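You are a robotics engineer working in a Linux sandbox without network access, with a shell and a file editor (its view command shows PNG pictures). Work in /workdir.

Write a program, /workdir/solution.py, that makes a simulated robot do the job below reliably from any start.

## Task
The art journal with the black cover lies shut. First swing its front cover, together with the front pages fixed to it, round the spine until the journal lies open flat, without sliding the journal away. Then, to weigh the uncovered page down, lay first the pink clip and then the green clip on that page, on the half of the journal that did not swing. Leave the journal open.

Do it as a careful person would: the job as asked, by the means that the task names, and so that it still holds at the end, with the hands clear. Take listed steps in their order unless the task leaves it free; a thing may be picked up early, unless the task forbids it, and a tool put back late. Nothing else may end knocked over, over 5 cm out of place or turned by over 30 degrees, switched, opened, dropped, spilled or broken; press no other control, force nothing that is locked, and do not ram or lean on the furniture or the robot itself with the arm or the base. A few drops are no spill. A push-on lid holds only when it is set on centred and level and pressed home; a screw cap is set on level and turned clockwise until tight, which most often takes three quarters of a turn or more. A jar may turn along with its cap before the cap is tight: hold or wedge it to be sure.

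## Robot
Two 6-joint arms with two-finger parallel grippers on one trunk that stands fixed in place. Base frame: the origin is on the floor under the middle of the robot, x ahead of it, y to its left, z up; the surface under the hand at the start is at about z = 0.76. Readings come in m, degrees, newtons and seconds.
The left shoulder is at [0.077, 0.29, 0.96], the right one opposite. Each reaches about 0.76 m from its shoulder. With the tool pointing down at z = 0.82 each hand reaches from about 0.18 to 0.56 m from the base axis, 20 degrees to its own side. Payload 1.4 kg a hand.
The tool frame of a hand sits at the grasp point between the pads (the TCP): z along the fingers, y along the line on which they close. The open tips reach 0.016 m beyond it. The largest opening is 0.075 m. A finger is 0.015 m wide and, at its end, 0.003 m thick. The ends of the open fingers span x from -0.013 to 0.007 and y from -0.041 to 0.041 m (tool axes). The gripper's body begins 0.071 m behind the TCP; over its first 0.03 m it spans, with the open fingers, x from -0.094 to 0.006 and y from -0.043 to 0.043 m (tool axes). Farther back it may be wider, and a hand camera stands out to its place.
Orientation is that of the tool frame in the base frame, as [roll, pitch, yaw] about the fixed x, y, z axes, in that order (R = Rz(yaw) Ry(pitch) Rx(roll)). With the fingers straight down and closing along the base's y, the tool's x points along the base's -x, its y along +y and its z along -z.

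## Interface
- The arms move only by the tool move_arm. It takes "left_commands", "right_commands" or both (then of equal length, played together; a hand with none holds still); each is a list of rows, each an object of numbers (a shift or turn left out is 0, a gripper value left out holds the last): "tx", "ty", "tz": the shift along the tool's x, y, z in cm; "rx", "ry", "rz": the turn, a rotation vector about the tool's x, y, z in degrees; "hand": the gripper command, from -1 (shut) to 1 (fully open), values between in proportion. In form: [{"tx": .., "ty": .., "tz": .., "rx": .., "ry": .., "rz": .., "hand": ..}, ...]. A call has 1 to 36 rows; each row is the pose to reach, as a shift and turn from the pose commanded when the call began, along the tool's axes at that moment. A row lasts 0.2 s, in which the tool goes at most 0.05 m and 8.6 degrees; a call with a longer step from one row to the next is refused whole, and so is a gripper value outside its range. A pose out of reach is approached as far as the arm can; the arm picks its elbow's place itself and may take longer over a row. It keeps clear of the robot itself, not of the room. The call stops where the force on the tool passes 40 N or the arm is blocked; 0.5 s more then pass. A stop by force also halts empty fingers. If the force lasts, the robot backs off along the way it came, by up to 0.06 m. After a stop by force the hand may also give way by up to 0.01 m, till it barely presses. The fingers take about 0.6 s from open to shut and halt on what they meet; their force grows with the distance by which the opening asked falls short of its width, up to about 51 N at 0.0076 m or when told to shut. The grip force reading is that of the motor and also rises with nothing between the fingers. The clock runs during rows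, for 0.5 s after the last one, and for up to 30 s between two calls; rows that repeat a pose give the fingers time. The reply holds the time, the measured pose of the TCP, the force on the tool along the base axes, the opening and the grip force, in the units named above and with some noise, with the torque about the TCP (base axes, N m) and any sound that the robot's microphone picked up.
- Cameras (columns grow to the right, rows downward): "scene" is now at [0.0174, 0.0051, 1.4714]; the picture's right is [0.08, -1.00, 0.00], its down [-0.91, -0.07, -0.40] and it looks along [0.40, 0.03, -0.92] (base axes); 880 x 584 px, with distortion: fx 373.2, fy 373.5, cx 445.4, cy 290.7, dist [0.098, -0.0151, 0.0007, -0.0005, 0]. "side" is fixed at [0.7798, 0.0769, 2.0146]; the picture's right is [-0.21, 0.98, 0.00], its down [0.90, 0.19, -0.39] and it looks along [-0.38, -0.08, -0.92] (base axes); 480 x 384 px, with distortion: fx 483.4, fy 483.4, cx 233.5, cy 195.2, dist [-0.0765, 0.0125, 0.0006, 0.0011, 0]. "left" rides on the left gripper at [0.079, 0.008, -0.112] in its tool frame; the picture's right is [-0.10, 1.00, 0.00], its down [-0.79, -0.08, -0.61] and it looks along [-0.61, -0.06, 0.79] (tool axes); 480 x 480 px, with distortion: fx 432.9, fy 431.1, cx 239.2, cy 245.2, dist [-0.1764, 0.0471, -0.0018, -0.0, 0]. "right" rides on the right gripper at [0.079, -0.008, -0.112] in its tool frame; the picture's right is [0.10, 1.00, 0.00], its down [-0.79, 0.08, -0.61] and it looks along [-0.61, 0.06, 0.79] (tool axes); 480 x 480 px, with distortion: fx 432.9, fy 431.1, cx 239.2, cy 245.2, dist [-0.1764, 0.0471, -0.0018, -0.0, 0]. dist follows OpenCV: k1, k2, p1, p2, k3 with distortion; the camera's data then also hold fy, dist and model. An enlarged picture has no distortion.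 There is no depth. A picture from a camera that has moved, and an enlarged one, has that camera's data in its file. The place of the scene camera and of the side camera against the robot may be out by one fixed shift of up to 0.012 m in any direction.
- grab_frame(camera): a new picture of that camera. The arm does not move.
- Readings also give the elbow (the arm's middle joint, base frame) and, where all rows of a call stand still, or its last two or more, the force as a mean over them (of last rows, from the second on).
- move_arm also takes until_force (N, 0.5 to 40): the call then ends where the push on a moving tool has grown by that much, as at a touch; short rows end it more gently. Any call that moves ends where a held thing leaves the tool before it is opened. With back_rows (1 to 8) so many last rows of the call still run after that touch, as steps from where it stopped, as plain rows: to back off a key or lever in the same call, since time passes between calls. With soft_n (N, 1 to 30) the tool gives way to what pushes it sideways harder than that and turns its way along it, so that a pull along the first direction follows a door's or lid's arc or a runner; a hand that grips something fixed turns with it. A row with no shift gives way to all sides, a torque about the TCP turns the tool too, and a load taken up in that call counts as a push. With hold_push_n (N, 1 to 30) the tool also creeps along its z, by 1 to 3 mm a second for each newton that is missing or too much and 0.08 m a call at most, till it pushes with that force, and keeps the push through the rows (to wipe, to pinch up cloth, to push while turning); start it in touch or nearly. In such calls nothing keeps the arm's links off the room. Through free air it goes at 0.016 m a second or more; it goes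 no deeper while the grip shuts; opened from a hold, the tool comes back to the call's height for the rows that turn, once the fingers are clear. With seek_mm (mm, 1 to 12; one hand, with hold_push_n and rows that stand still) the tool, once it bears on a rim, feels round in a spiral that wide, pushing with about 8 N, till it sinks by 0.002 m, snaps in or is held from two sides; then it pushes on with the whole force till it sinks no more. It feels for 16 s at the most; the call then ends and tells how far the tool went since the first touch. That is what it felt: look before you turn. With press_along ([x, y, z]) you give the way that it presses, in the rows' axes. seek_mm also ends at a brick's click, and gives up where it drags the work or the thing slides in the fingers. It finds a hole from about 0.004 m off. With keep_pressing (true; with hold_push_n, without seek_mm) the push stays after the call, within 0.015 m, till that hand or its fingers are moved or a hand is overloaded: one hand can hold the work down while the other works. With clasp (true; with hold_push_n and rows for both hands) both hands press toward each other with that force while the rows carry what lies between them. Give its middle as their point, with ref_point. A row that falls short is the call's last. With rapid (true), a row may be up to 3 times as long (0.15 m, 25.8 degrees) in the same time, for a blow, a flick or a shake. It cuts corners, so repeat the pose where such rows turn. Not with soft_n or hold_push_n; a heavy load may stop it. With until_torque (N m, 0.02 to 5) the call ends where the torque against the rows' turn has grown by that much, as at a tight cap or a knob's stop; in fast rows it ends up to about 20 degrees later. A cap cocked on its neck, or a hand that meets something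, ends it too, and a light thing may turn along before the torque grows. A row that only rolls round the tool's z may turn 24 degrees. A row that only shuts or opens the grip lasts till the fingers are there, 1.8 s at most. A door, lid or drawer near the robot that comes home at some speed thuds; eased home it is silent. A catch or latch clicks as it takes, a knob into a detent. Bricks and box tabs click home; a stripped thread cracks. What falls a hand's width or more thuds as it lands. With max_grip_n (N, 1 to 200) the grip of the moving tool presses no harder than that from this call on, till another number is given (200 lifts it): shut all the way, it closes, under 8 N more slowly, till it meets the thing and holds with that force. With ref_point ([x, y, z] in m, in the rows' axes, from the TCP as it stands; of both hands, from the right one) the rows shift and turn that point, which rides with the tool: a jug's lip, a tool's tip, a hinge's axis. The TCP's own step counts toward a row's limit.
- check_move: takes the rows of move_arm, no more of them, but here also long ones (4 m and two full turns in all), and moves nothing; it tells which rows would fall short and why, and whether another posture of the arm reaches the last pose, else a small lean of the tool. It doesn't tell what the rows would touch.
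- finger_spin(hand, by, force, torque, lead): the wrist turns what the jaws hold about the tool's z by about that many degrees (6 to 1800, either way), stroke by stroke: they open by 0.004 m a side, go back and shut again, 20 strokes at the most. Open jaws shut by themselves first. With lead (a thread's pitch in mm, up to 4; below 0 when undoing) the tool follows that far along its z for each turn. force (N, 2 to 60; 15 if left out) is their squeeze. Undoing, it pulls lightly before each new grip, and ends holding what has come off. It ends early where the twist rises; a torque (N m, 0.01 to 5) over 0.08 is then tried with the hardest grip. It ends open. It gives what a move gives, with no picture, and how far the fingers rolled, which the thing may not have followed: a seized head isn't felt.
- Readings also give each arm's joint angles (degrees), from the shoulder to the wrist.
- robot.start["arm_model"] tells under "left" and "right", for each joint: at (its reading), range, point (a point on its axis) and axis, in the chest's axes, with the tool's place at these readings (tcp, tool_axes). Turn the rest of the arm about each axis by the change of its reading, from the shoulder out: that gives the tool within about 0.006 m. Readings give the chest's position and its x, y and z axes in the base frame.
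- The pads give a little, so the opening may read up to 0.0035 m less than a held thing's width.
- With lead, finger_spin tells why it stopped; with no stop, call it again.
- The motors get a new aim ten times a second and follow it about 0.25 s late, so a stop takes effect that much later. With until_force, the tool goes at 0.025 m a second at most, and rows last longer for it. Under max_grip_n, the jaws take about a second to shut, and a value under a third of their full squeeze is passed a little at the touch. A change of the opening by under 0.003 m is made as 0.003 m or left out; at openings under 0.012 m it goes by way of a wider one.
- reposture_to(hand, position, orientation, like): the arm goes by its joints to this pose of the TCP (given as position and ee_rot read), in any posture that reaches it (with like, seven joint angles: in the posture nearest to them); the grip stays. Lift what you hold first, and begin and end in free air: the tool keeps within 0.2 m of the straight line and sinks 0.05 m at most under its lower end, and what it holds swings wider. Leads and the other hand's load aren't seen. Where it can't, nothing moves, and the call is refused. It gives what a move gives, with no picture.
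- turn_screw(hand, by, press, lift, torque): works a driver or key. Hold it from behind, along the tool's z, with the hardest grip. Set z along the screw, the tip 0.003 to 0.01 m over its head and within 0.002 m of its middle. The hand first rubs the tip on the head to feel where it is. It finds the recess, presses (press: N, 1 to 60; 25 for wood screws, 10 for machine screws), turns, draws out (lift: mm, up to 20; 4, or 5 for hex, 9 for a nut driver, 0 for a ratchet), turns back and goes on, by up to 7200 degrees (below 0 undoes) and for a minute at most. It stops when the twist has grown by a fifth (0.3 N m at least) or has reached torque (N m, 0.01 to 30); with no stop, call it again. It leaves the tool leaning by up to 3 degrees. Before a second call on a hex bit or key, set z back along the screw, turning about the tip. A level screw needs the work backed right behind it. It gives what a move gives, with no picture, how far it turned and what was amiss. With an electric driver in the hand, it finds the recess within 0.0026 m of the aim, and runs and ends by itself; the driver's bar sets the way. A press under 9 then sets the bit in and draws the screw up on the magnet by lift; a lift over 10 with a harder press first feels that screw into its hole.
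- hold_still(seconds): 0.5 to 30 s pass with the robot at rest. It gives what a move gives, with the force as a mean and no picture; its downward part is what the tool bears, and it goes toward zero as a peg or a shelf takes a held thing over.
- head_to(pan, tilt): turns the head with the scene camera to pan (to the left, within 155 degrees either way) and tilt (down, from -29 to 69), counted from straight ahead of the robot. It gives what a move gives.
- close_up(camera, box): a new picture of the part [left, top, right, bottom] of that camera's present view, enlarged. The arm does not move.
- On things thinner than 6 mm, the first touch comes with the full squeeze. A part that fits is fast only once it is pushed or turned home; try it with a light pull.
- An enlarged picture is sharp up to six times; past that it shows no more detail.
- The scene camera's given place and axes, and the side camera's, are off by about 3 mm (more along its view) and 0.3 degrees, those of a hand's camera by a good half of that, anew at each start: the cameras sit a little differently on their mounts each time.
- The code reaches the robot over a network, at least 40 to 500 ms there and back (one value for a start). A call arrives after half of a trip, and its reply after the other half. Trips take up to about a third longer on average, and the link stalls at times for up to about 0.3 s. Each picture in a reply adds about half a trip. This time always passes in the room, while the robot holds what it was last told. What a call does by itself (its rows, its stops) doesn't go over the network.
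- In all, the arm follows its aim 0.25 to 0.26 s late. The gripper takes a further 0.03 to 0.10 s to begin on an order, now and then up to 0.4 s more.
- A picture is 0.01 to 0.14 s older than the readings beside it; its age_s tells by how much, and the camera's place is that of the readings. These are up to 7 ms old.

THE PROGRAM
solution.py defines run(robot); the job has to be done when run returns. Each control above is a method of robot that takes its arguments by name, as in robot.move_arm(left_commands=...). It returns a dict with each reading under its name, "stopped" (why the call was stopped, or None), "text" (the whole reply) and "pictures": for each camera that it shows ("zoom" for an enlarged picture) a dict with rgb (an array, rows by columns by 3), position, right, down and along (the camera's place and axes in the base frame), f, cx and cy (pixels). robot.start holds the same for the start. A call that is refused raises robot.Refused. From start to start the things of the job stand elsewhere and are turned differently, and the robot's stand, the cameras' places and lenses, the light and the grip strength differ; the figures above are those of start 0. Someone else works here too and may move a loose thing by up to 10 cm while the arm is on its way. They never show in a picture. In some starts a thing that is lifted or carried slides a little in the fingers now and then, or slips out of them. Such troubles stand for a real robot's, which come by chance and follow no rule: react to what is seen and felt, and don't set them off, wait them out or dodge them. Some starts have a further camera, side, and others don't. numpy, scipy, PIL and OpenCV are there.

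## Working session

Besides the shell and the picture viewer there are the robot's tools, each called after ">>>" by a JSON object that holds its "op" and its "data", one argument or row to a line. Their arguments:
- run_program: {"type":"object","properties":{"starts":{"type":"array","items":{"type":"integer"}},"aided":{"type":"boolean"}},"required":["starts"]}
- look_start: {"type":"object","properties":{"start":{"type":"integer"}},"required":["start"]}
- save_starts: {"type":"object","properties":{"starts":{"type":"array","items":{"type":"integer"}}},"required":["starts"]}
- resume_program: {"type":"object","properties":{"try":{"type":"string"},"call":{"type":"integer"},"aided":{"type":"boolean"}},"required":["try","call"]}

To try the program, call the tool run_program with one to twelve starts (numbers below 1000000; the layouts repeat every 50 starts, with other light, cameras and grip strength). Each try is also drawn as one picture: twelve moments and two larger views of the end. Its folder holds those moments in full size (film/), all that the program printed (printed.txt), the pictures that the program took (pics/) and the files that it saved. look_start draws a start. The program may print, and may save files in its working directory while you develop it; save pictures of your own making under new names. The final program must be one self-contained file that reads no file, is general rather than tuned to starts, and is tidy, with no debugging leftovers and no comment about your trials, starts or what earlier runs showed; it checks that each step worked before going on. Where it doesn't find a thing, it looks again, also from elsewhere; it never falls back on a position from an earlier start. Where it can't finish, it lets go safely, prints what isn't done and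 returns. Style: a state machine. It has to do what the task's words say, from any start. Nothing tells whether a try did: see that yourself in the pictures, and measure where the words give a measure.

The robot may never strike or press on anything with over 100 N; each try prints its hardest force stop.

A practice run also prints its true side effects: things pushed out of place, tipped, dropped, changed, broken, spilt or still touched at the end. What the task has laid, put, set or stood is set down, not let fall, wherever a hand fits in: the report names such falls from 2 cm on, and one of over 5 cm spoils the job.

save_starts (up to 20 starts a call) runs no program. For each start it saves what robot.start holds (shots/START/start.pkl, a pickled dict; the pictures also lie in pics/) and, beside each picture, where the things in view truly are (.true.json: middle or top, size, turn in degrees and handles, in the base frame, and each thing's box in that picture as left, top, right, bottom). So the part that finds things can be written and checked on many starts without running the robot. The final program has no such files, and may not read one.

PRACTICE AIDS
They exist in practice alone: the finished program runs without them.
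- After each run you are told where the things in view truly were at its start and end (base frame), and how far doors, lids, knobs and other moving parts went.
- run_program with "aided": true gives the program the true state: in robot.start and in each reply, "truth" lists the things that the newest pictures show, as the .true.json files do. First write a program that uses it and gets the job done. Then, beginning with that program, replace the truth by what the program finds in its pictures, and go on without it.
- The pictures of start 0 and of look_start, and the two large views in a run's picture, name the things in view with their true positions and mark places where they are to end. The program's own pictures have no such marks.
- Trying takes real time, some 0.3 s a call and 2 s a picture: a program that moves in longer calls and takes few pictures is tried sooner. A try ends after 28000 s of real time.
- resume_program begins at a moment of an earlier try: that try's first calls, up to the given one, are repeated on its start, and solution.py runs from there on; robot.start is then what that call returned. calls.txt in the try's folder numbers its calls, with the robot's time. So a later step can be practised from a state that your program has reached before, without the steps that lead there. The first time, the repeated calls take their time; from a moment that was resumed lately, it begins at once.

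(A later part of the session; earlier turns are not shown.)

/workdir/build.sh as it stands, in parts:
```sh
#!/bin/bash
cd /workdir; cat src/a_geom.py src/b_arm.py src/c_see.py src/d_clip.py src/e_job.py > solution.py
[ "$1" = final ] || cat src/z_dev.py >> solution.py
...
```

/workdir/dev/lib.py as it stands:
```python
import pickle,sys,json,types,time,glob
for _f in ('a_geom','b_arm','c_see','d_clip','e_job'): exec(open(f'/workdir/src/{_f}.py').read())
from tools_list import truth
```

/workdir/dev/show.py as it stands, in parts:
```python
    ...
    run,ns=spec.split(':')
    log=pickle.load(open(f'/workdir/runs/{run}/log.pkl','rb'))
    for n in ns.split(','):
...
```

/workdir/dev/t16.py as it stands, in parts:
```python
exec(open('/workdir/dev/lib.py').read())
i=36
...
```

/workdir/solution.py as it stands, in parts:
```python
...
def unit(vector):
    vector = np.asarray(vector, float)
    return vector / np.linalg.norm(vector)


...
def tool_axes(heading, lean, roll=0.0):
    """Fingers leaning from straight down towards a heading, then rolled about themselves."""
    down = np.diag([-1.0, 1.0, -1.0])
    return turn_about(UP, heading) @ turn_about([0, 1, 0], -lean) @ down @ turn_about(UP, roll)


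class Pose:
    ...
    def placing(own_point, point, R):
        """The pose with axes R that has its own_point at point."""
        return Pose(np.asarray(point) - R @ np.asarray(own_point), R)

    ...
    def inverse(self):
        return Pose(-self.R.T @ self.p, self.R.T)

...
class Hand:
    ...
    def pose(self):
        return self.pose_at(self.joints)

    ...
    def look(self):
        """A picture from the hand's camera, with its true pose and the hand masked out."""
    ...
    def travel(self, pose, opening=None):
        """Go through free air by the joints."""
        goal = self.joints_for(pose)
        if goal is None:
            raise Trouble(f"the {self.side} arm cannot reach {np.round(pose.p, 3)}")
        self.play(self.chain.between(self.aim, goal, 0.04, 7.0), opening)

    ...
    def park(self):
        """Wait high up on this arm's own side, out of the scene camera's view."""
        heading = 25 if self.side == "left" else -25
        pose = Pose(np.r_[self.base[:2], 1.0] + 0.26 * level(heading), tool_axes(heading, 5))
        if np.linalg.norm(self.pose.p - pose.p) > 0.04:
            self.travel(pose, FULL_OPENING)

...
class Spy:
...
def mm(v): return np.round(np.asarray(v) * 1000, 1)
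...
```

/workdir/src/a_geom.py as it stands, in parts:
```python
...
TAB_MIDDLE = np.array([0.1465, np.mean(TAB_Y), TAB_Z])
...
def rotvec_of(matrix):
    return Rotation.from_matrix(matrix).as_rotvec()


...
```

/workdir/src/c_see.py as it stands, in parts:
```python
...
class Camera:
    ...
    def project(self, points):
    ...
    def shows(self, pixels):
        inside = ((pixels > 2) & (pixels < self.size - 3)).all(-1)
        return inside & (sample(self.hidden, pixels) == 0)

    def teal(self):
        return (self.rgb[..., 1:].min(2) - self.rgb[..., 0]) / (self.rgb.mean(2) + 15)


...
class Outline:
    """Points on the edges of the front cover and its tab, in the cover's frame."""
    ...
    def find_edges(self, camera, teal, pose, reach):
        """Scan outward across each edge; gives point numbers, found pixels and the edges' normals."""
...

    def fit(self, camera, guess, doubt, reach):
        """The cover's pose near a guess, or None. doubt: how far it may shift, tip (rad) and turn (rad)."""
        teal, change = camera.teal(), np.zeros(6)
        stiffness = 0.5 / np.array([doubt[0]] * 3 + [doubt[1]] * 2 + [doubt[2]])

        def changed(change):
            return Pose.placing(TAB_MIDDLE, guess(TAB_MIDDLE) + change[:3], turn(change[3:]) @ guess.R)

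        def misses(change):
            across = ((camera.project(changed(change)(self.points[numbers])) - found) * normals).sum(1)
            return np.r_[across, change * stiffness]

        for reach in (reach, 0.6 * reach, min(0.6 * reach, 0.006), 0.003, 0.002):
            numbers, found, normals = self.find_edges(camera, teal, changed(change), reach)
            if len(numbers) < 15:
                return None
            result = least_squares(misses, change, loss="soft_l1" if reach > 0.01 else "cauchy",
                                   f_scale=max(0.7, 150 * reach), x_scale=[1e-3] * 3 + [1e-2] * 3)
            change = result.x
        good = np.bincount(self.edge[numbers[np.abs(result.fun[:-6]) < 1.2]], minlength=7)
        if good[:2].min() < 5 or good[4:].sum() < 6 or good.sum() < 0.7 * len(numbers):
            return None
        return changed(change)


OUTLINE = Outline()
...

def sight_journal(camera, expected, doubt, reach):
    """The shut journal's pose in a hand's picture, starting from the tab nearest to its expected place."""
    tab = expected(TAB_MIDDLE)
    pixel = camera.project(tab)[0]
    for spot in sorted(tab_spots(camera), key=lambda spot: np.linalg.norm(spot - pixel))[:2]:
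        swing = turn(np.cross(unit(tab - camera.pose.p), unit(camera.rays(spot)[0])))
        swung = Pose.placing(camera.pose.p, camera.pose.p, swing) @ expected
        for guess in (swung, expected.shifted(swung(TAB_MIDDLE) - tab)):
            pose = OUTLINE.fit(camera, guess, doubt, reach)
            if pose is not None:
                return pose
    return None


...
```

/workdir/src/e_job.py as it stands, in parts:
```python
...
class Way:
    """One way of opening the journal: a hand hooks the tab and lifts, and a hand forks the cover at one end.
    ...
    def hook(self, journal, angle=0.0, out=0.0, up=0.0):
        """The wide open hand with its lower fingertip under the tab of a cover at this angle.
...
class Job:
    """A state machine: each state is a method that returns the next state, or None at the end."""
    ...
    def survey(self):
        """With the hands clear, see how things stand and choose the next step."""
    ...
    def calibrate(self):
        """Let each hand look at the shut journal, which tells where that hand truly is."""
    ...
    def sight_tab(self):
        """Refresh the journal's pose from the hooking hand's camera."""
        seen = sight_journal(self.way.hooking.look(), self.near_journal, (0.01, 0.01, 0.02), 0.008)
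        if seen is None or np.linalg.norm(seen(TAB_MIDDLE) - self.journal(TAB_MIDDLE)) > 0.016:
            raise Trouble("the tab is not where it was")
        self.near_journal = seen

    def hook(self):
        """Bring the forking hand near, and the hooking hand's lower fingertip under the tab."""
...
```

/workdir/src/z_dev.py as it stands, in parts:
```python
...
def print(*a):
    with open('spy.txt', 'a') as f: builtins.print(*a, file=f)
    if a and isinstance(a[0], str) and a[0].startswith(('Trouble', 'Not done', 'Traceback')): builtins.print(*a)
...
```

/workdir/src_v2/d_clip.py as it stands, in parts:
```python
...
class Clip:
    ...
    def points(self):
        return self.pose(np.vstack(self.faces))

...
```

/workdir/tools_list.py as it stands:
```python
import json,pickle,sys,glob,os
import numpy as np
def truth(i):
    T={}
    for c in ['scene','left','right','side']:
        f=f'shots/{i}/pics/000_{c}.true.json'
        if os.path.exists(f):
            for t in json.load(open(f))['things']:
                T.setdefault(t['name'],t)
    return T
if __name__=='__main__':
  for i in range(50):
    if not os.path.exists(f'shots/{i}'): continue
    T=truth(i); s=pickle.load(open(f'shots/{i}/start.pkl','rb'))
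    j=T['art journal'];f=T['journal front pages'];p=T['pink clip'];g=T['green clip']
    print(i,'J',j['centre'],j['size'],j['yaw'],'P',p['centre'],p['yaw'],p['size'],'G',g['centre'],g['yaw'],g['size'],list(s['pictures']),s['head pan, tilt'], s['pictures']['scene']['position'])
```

View /workdir/v/m.png

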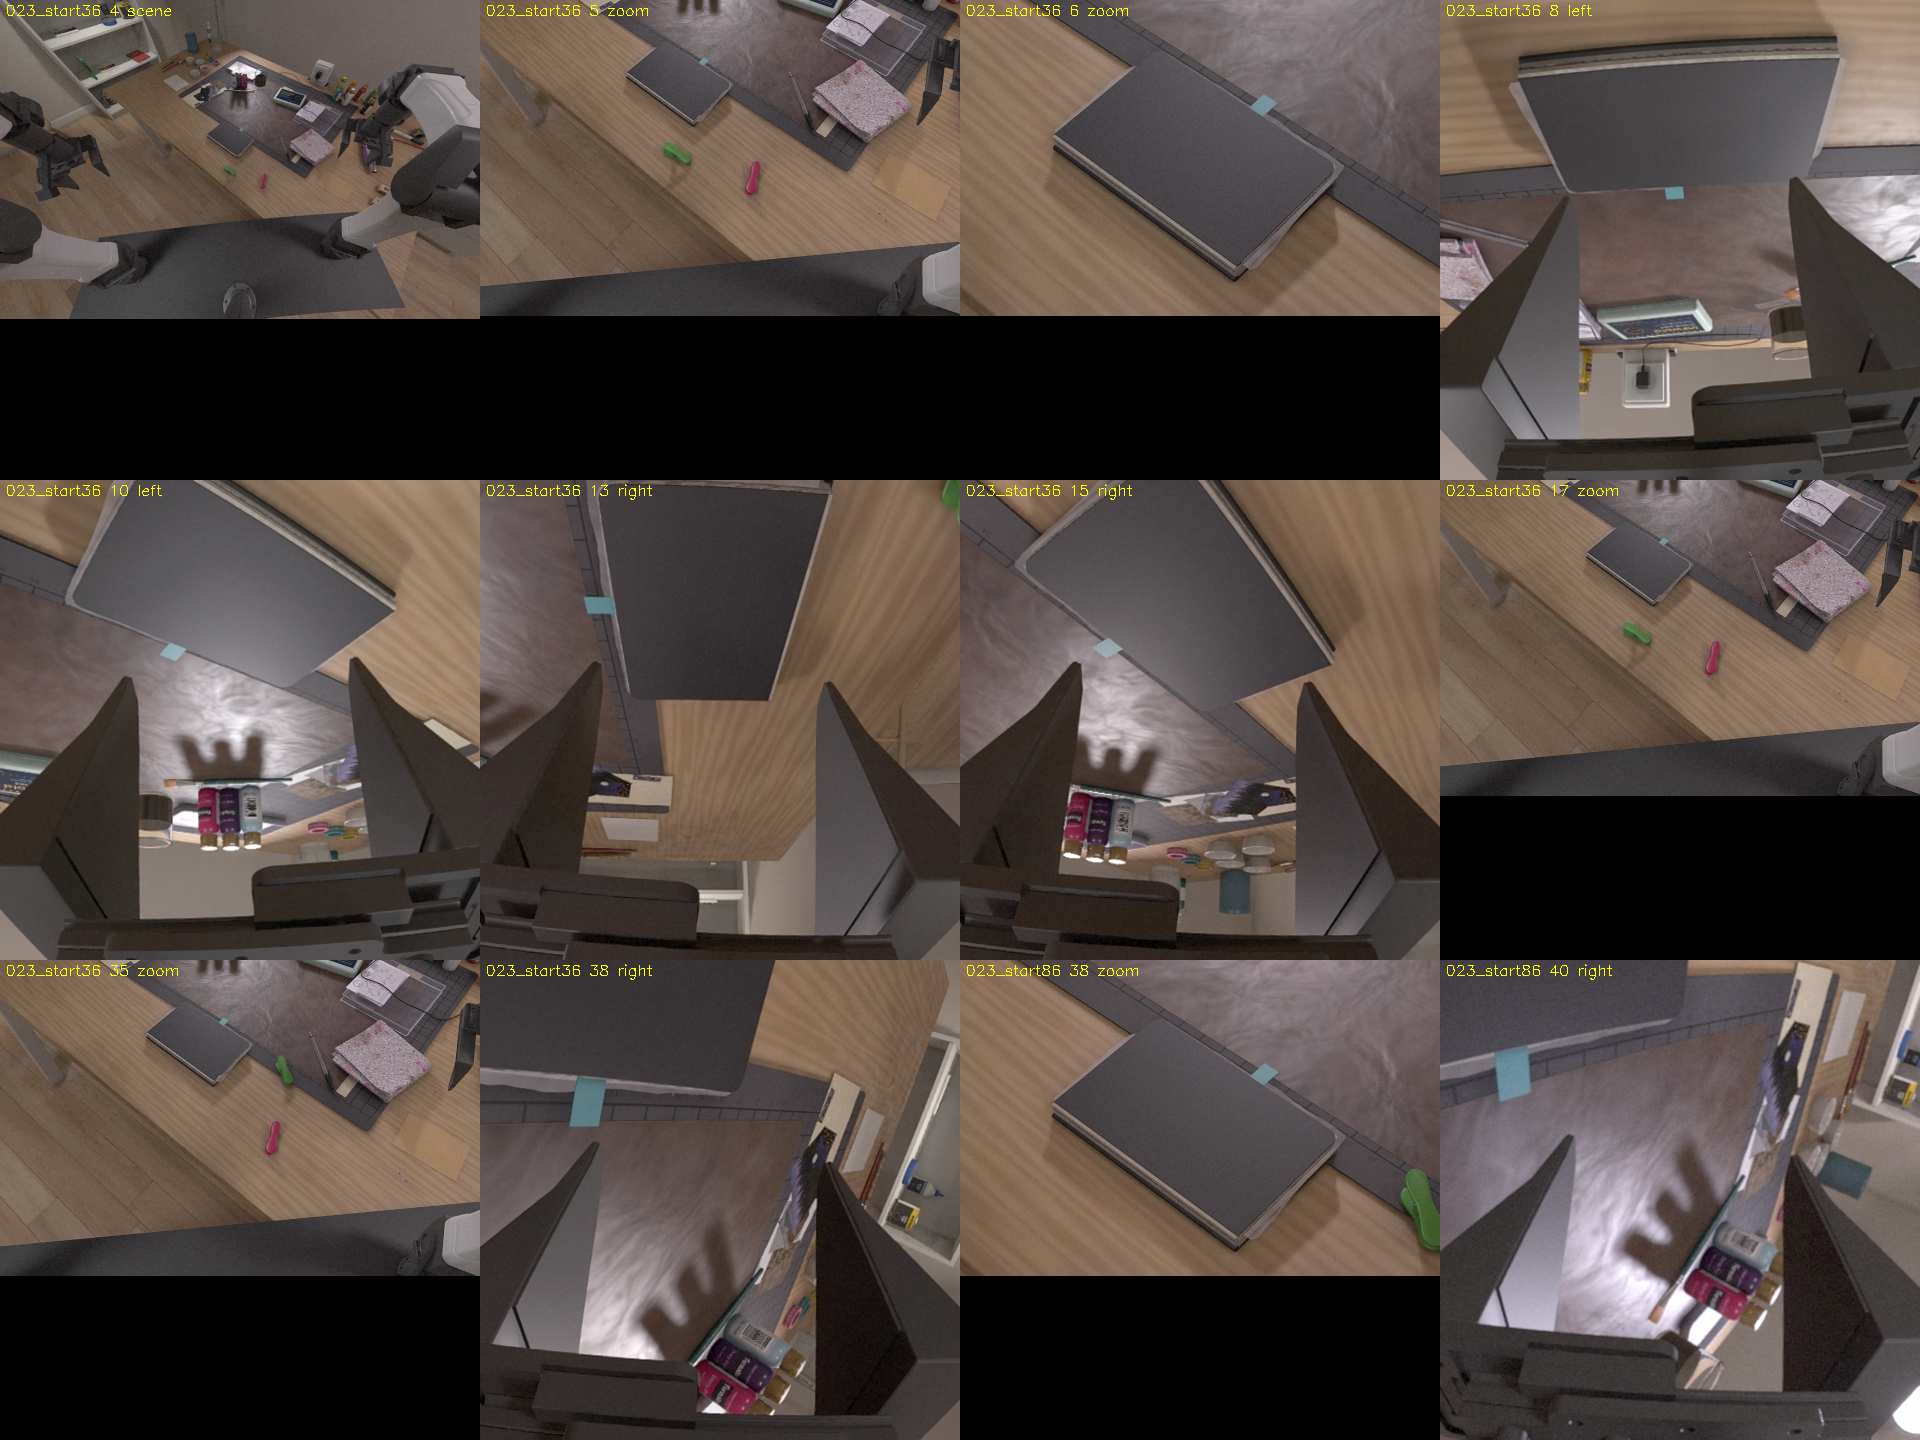

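```bash
cd /workdir && python - <<'E'
p='src/c_see.py'; s=open(p).read()
a="""        if good[:2].min() < 5 or good[4:].sum() < 6 or good.sum() < 0.7 * len(numbers):
"""
assert a in s
s=s.replace(a,"""        spine_shown = camera.shows(camera.project(changed(change)(self.points[self.edge == 0]))).sum() >= 8
        if (spine_shown and good[0] < 5) or good[1] < 5 or good[4:].sum() < 6 or good.sum() < 0.7 * len(numbers):
""")
open(p,'w').write(s)
E
cat > dev/replay.py <<'E'
# replays a dev log through the present sources, drawing each outline fit
exec(open('/workdir/dev/lib.py').read())
from PIL import Image
run=sys.argv[1]; upto=int(sys.argv[2]); frm=int(sys.argv[3]) if len(sys.argv)>3 else 0
log=pickle.load(open(f'/workdir/runs/{run}/log.pkl','rb'))
class End(Exception): pass
class Fake:
    Refused=KeyError
    def __init__(s): s.start=log[0][2]; s.n=0
    def __getattr__(s,name):
        def call(**kw):
            s.n+=1
            if s.n>upto or log[s.n][0]!=name: raise End
            return log[s.n][2]
        return call
F=Fake(); ims=[]
of=Outline.fit
def fit(self,camera,guess,doubt,reach):
    r=of(self,camera,guess,doubt,reach); P=r or guess
    if F.n<frm: return r
    im=((camera.rgb/255)**0.7*255).astype(np.uint8); k=640/max(im.shape[:2]); im=cv2.resize(im,None,fx=k,fy=k,interpolation=cv2.INTER_CUBIC)
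    for p in camera.project(P(self.points)): cv2.circle(im,tuple(np.round((p+0.5)*k-0.5).astype(int).tolist()),1,(0,255,0) if r else (255,0,0),-1)
    nums,found,_=self.find_edges(camera,camera.teal(),P,0.002)
    print(F.n,'ok' if r else 'NO',np.bincount(self.edge[nums],minlength=7),'tab',(P(TAB_MIDDLE)*1000).round(1),'guess',(guess(TAB_MIDDLE)*1000).round(1),'rot',np.degrees(rotvec_of(P.R@guess.R.T)).round(1))
    c=np.zeros((640,640,3),'uint8'); c[:im.shape[0],:im.shape[1]]=im[:640,:640]; cv2.putText(c,str(F.n),(5,15),0,0.6,(255,255,0)); ims.append(c)
    return r
Outline.fit=fit
try: Job(F).run()
except End: pass
ims=ims[:9]
while len(ims)%3: ims.append(ims[0]*0)
Image.fromarray(np.vstack([np.hstack(ims[i:i+3]) for i in range(0,len(ims),3)])).save('/workdir/v/m.png')
E
python dev/replay.py 023_start86 40; python dev/replay.py 023_start36 38; python -c "
import numpy as np
print('true tab', np.array([0.559,0.051])+0.1465*np.array([np.cos(np.radians(-46)),np.sin(np.radians(-46))])-0.0116*np.array([np.cos(np.radians(44)),np.sin(np.radians(44))]))"
```

```text
6 ok [20 20 14 10  6  5  5] tab [664.8 -59.4 768.5] guess [656.9 -58.2 777.1] rot [-1.  -0.9  2.2]
8 ok [20 12 14 10  6  5  5] tab [658.5 -71.6 781.1] guess [656.6 -69.4 783.4] rot [ 1.3 -2.2  0.7]
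10 NO [17 19 12  0  4  3  5] tab [661.3 -73.5 781.8] guess [661.3 -73.5 781.8] rot [0. 0. 0.]
10 NO [11 19 12  5  4  3  5] tab [661.3 -73.5 781.8] guess [661.3 -73.5 781.8] rot [0. 0. 0.]
10 NO [0 1 1 0 0 0 0] tab [743.2  41.6 922.1] guess [743.2  41.6 922.1] rot [0. 0. 0.]
10 NO [0 5 5 0 0 0 0] tab [743.2  41.6 922.1] guess [743.2  41.6 922.1] rot [0. 0. 0.]
12 ok [20 20 10 10  6  5  4] tab [655.8 -68.2 779.8] guess [654.6 -63.6 782.1] rot [ 1.1 -2.5  0.9]
15 ok [20 20 13 10  6  5  5] tab [665.5 -43.  792.8] guess [667.  -42.8 791.3] rot [-1.7 -3.5 -0.1]
17 ok [17 14  9  6  5  4  5] tab [664.1 -40.  794. ] guess [672.  -40.4 787.2] rot [-0.5 -2.5 -0.8]
20 ok [20 20 14 10  6  5  5] tab [664.8 -59.4 780.5] guess [667.8 -59.1 777.1] rot [-1.1 -0.9  2.2]
6 ok [20 20 14 10  6  5  5] tab [661.4 -52.5 770.8] guess [655.7 -51.5 777.1] rot [-1.4 -0.7  2.3]
8 ok [20 10 13  9  6  5  5] tab [657.2 -69.  780.6] guess [653.  -64.1 785.3] rot [ 1.9 -2.1  0.6]
10 ok [17 20 12  7  6  5  5] tab [657.7 -68.6 783.5] guess [657.7 -69.1 783. ] rot [ 1.9 -1.8  0.9]
13 ok [20 18 14 10  6  5  5] tab [667.6 -47.2 798.1] guess [671.3 -45.5 794.3] rot [-0.5 -2.4  1.4]
15 ok [17 19 10  7  1  1  5] tab [662.8 -44.2 799.5] guess [670.8 -45.4 792. ] rot [ 0.7 -2.1  0.4]
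18 ok [20 20 14 10  6  5  5] tab [661.6 -52.5 780.6] guess [664.7 -52.3 777.1] rot [-1.3 -0.7  2.3]
true tab [ 0.65242311 -0.06244132]
```

View /workdir/v/m.png

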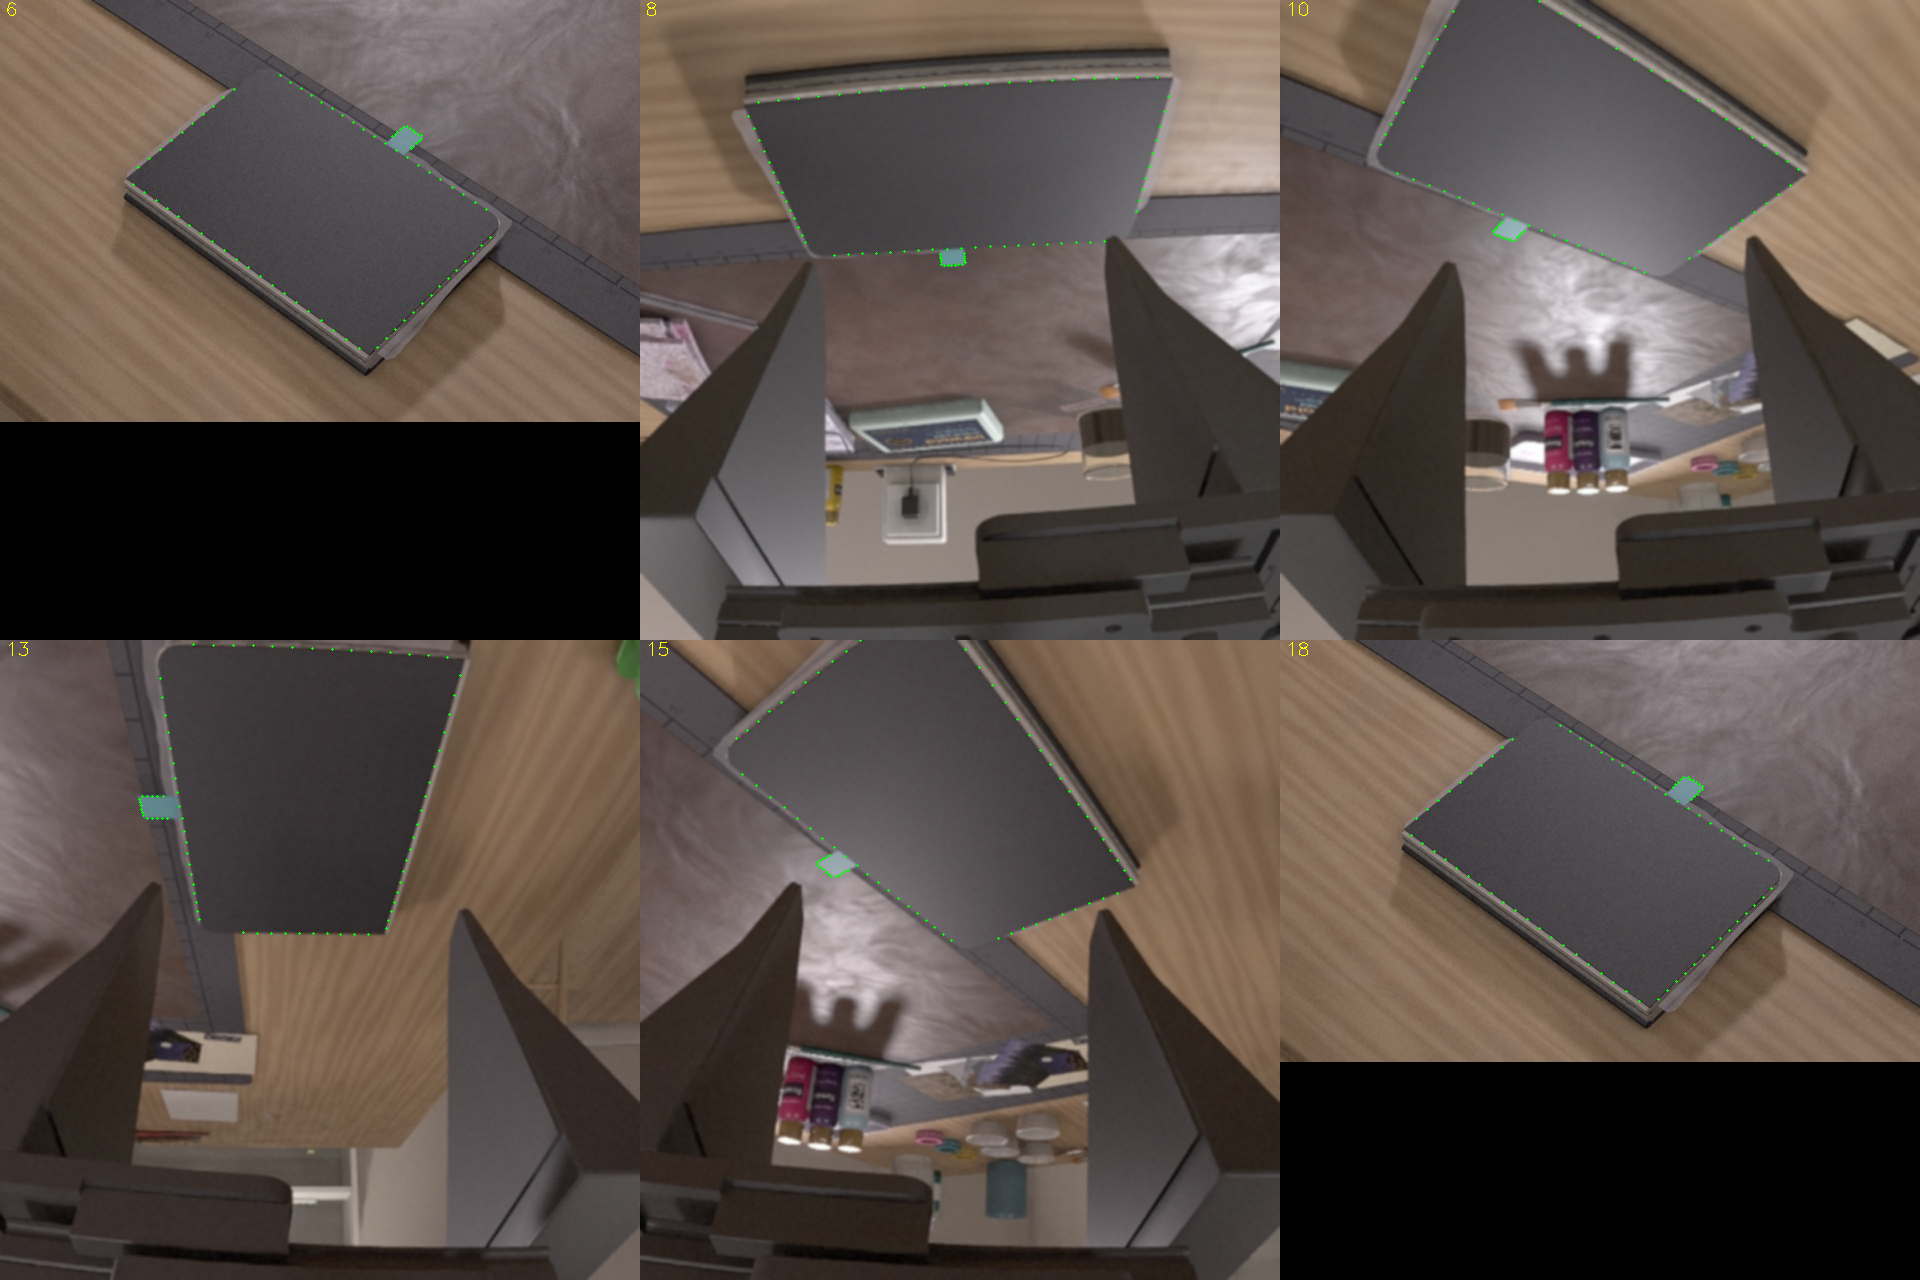

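```bash
cd /workdir && sed -i "s/            if s.n>upto or log/            while log[s.n][0]=='grab_frame' and name!='grab_frame': s.n+=1\n            if s.n>upto or log/" dev/replay.py && python dev/replay.py 023_start86 70 38; python dev/replay.py 023_start36 62 36
```

```text
38 ok [20 20 14 10  6  5  5] tab [664.9 -59.4 780.6] guess [667.9 -59.1 777.1] rot [-1.1 -0.9  2.2]
40 ok [ 0 14  0  1  6  5  5] tab [664.  -62.  784.5] guess [666.  -61.4 781.1] rot [ 0.3 -0.1  0.5]
Trouble in hook: the right arm stopped: it fell short
Trouble in back_off: the right arm stopped: it fell short
45 ok [20 20 14 10  6  5  5] tab [664.7 -59.4 780.8] guess [667.9 -59.  777.1] rot [-1.1 -0.8  2.2]
47 ok [20 12 14 10  6  5  5] tab [666.1 -59.  779.8] guess [665.6 -58.6 780.6] rot [-0.1 -0.  -0.2]
49 NO [0 3 5 0 0 0 0] tab [740.3  48.9 915. ] guess [740.3  48.9 915. ] rot [0. 0. 0.]
49 NO [0 4 6 0 0 0 0] tab [740.3  48.9 915. ] guess [740.3  48.9 915. ] rot [0. 0. 0.]
51 ok [18 20 10  9  6  5  4] tab [664.  -58.8 781.2] guess [664.6 -59.4 780.6] rot [ 0.2 -0.2  0.3]
54 ok [20 19  0 10  6  5  5] tab [665.1 -58.1 781.1] guess [665.1 -58.6 781.2] rot [ 0.1 -0.2 -0. ]
56 NO [0 3 1 7 1 0 4] tab [720.7 -45.7 877.1] guess [720.7 -45.7 877.1] rot [0. 0. 0.]
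56 NO [2 2 1 4 0 0 4] tab [720.7 -45.7 877.1] guess [720.7 -45.7 877.1] rot [0. 0. 0.]
56 NO [0 2 4 0 0 0 0] tab [732.5  22.2 918.7] guess [732.5  22.2 918.7] rot [0. 0. 0.]
56 NO [ 0  5 12  0  0  0  0] tab [732.5  22.2 918.7] guess [732.5  22.2 918.7] rot [0. 0. 0.]
58 ok [20 19 12  8  6  5  5] tab [664.5 -59.5 782.1] guess [665.4 -59.4 781. ] rot [ 0.3 -0.4 -0.1]
61 ok [20 20 14 10  6  5  5] tab [664.8 -59.4 780.6] guess [667.8 -59.1 777.1] rot [-1.1 -0.8  2.2]
63 ok [ 0 16  0  6  6  5  5] tab [667.7 -60.  786.8] guess [669.3 -59.1 784.4] rot [-0.4  1.   0.7]
Trouble in hook: the right arm stopped: it fell short
Trouble in back_off: the right arm stopped: it fell short
68 ok [20 20 14 10  6  5  5] tab [664.8 -59.4 780.6] guess [667.9 -59.  777.1] rot [-1.1 -0.8  2.2]
70 ok [20 10 14  9  6  5  5] tab [665.1 -59.9 778.9] guess [664.3 -59.2 780.1] rot [-0.2  0.1 -0.3]
36 ok [20 20 14 10  6  5  5] tab [661.4 -52.5 781. ] guess [664.8 -52.5 777.1] rot [-1.3 -0.7  2.3]
38 ok [ 0 16  0  6  3  5  4] tab [671.  -52.8 794. ] guess [673.2 -51.6 791. ] rot [-0.3  1.3  1.4]
Trouble in hook: the tab is not where it was
43 ok [20 20 14 10  6  5  5] tab [661.5 -52.5 780.8] guess [664.7 -52.4 777.1] rot [-1.4 -0.7  2.3]
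45 ok [20 10 14 10  6  5  5] tab [660.7 -53.2 780.9] guess [660.6 -53.3 780.8] rot [-0.  -0.2  0.2]
47 NO [19 15 13  5  5  4  5] tab [662.7 -51.7 782.2] guess [662.7 -51.7 782.2] rot [0. 0. 0.]
47 NO [19 15 13  5  5  4  5] tab [662.7 -51.7 782.2] guess [662.7 -51.7 782.2] rot [0. 0. 0.]
47 NO [0 5 2 0 6 3 4] tab [720.8 -21.2 874.1] guess [720.8 -21.2 874.1] rot [0. 0. 0.]
47 ok [2 8 2 0 6 4 3] tab [670.3  -1.9 895. ] guess [720.8 -21.2 874.1] rot [-2.4 10.6  6.4]
Trouble in calibrate: the left arm stopped: it fell short
```

View /workdir/v/m.png

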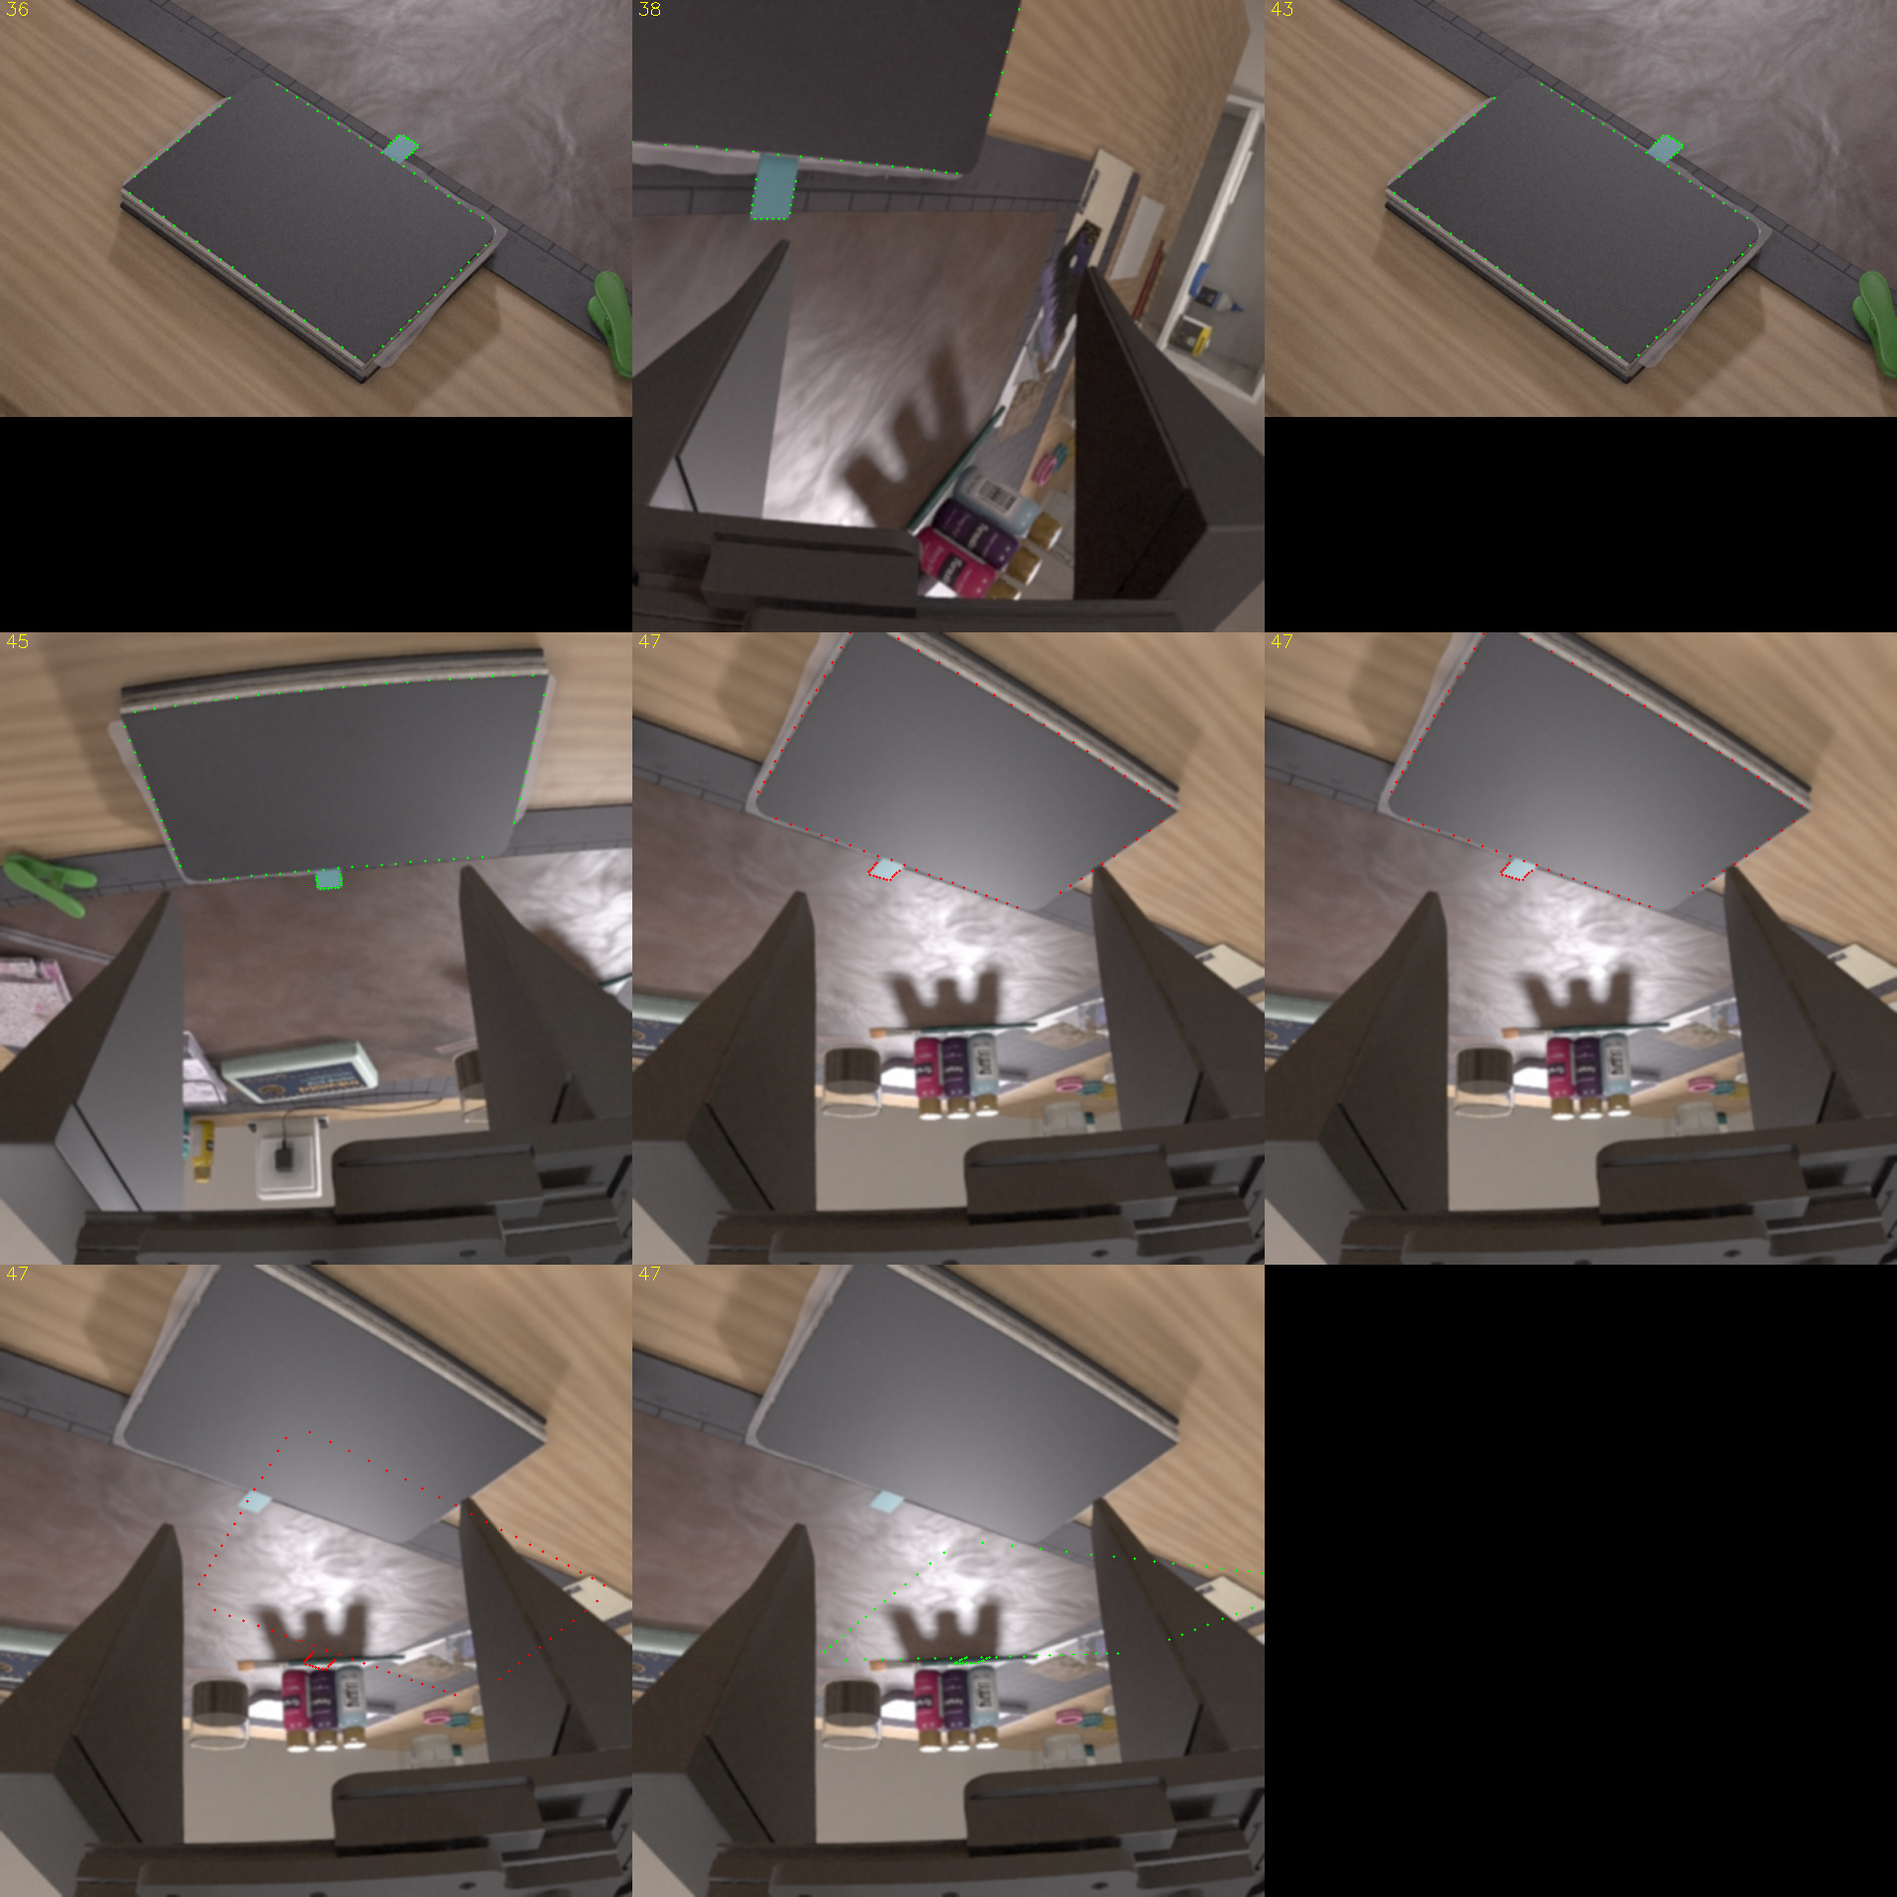

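```bash
cd /workdir && python - <<'E'
p='src/c_see.py'; s=open(p).read()
def sub(a,new):
    global s
    assert s.count(a)==1,(s.count(a),a); s=s.replace(a,new)
sub("""        spine_shown = camera.shows(camera.project(changed(change)(self.points[self.edge == 0]))).sum() >= 8
        if (spine_shown and good[0] < 5) or good[1] < 5 or good[4:].sum() < 6 or good.sum() < 0.7 * len(numbers):
""","""        if (spine and good[0] < 5) or good[1] < 5 or good[4:].sum() < 6 or good.sum() < 0.7 * len(numbers):
""")
sub('''    def fit(self, camera, guess, doubt, reach):
        """The cover's pose near a guess, or None. doubt: how far it may shift, tip (rad) and turn (rad)."""
''','''    def fit(self, camera, guess, doubt, reach, spine=True):
        """The cover's pose near a guess, or None. doubt: how far it may shift, tip (rad) and turn (rad).

        The tab and the fore edge have to be seen, and with spine the edge along the hinge as well.
        """
''')
sub("def sight_journal(camera, expected, doubt, reach):","def sight_journal(camera, expected, doubt, reach, spine=True):")
sub("pose = OUTLINE.fit(camera, guess, doubt, reach)","pose = OUTLINE.fit(camera, guess, doubt, reach, spine)")
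open(p,'w').write(s)
p='src/e_job.py'; s=open(p).read()
sub("        seen = sight_journal(self.way.hooking.look(), self.near_journal, (0.01, 0.01, 0.02), 0.008)\n","        camera = self.way.hooking.look()\n        seen = sight_journal(camera, self.near_journal, (0.01, 0.01, 0.02), 0.008, spine=not self.way.alone)\n")
open(p,'w').write(s)
E
sed -i 's/def fit(self,camera,guess,doubt,reach):/def fit(self,camera,guess,doubt,reach,*a):/; s/r=of(self,camera,guess,doubt,reach)/r=of(self,camera,guess,doubt,reach,*a)/' dev/replay.py
cat > src/x_roll.py <<'E'

def run(robot):
    spy = Spy(robot); j = Job(spy); j.survey(); j.calibrate(); h = j.right; J = j.journal
    print('cal', np.degrees(h.errors[:6]).round(1), mm(h.errors[6:]))
    w = Way(h, h, 1, -87, 31); focus = h.mount.p + unit([-0.36, 0, 0.93]) * 0.36
    Rs = [w.hook(J).R, w.hook(J, 16).R, tool_axes(45, 30, 45), tool_axes(45, 30, 0), tool_axes(45, 45, -45), tool_axes(45, 55, -85), w.hook(J).R]
    for R in Rs:
        h.travel(Pose.placing(focus, J([0.07, 0, 0]), R))
        seen = sight_journal(h.look(), J, (0.03, 0.1, 0.1), 0.02)
        if seen is None: print('none', spy.n); continue
        true = J @ seen.inverse() @ h.pose
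        print(spy.n, h.joints.round(), 'tool err', mm(true.p - h.pose.p), np.degrees(rotvec_of(true.R @ h.pose.R.T)).round(1), 'in tool', np.degrees(rotvec_of(h.pose.R.T @ true.R)).round(1), 'tab', mm(seen(TAB_MIDDLE) - J(TAB_MIDDLE)))
    h.park()
    pickle.dump(spy.log, open('log.pkl', 'wb'))
E
./build.sh; cat src/x_roll.py >> solution.py
```

```text
1300 solution.py
```

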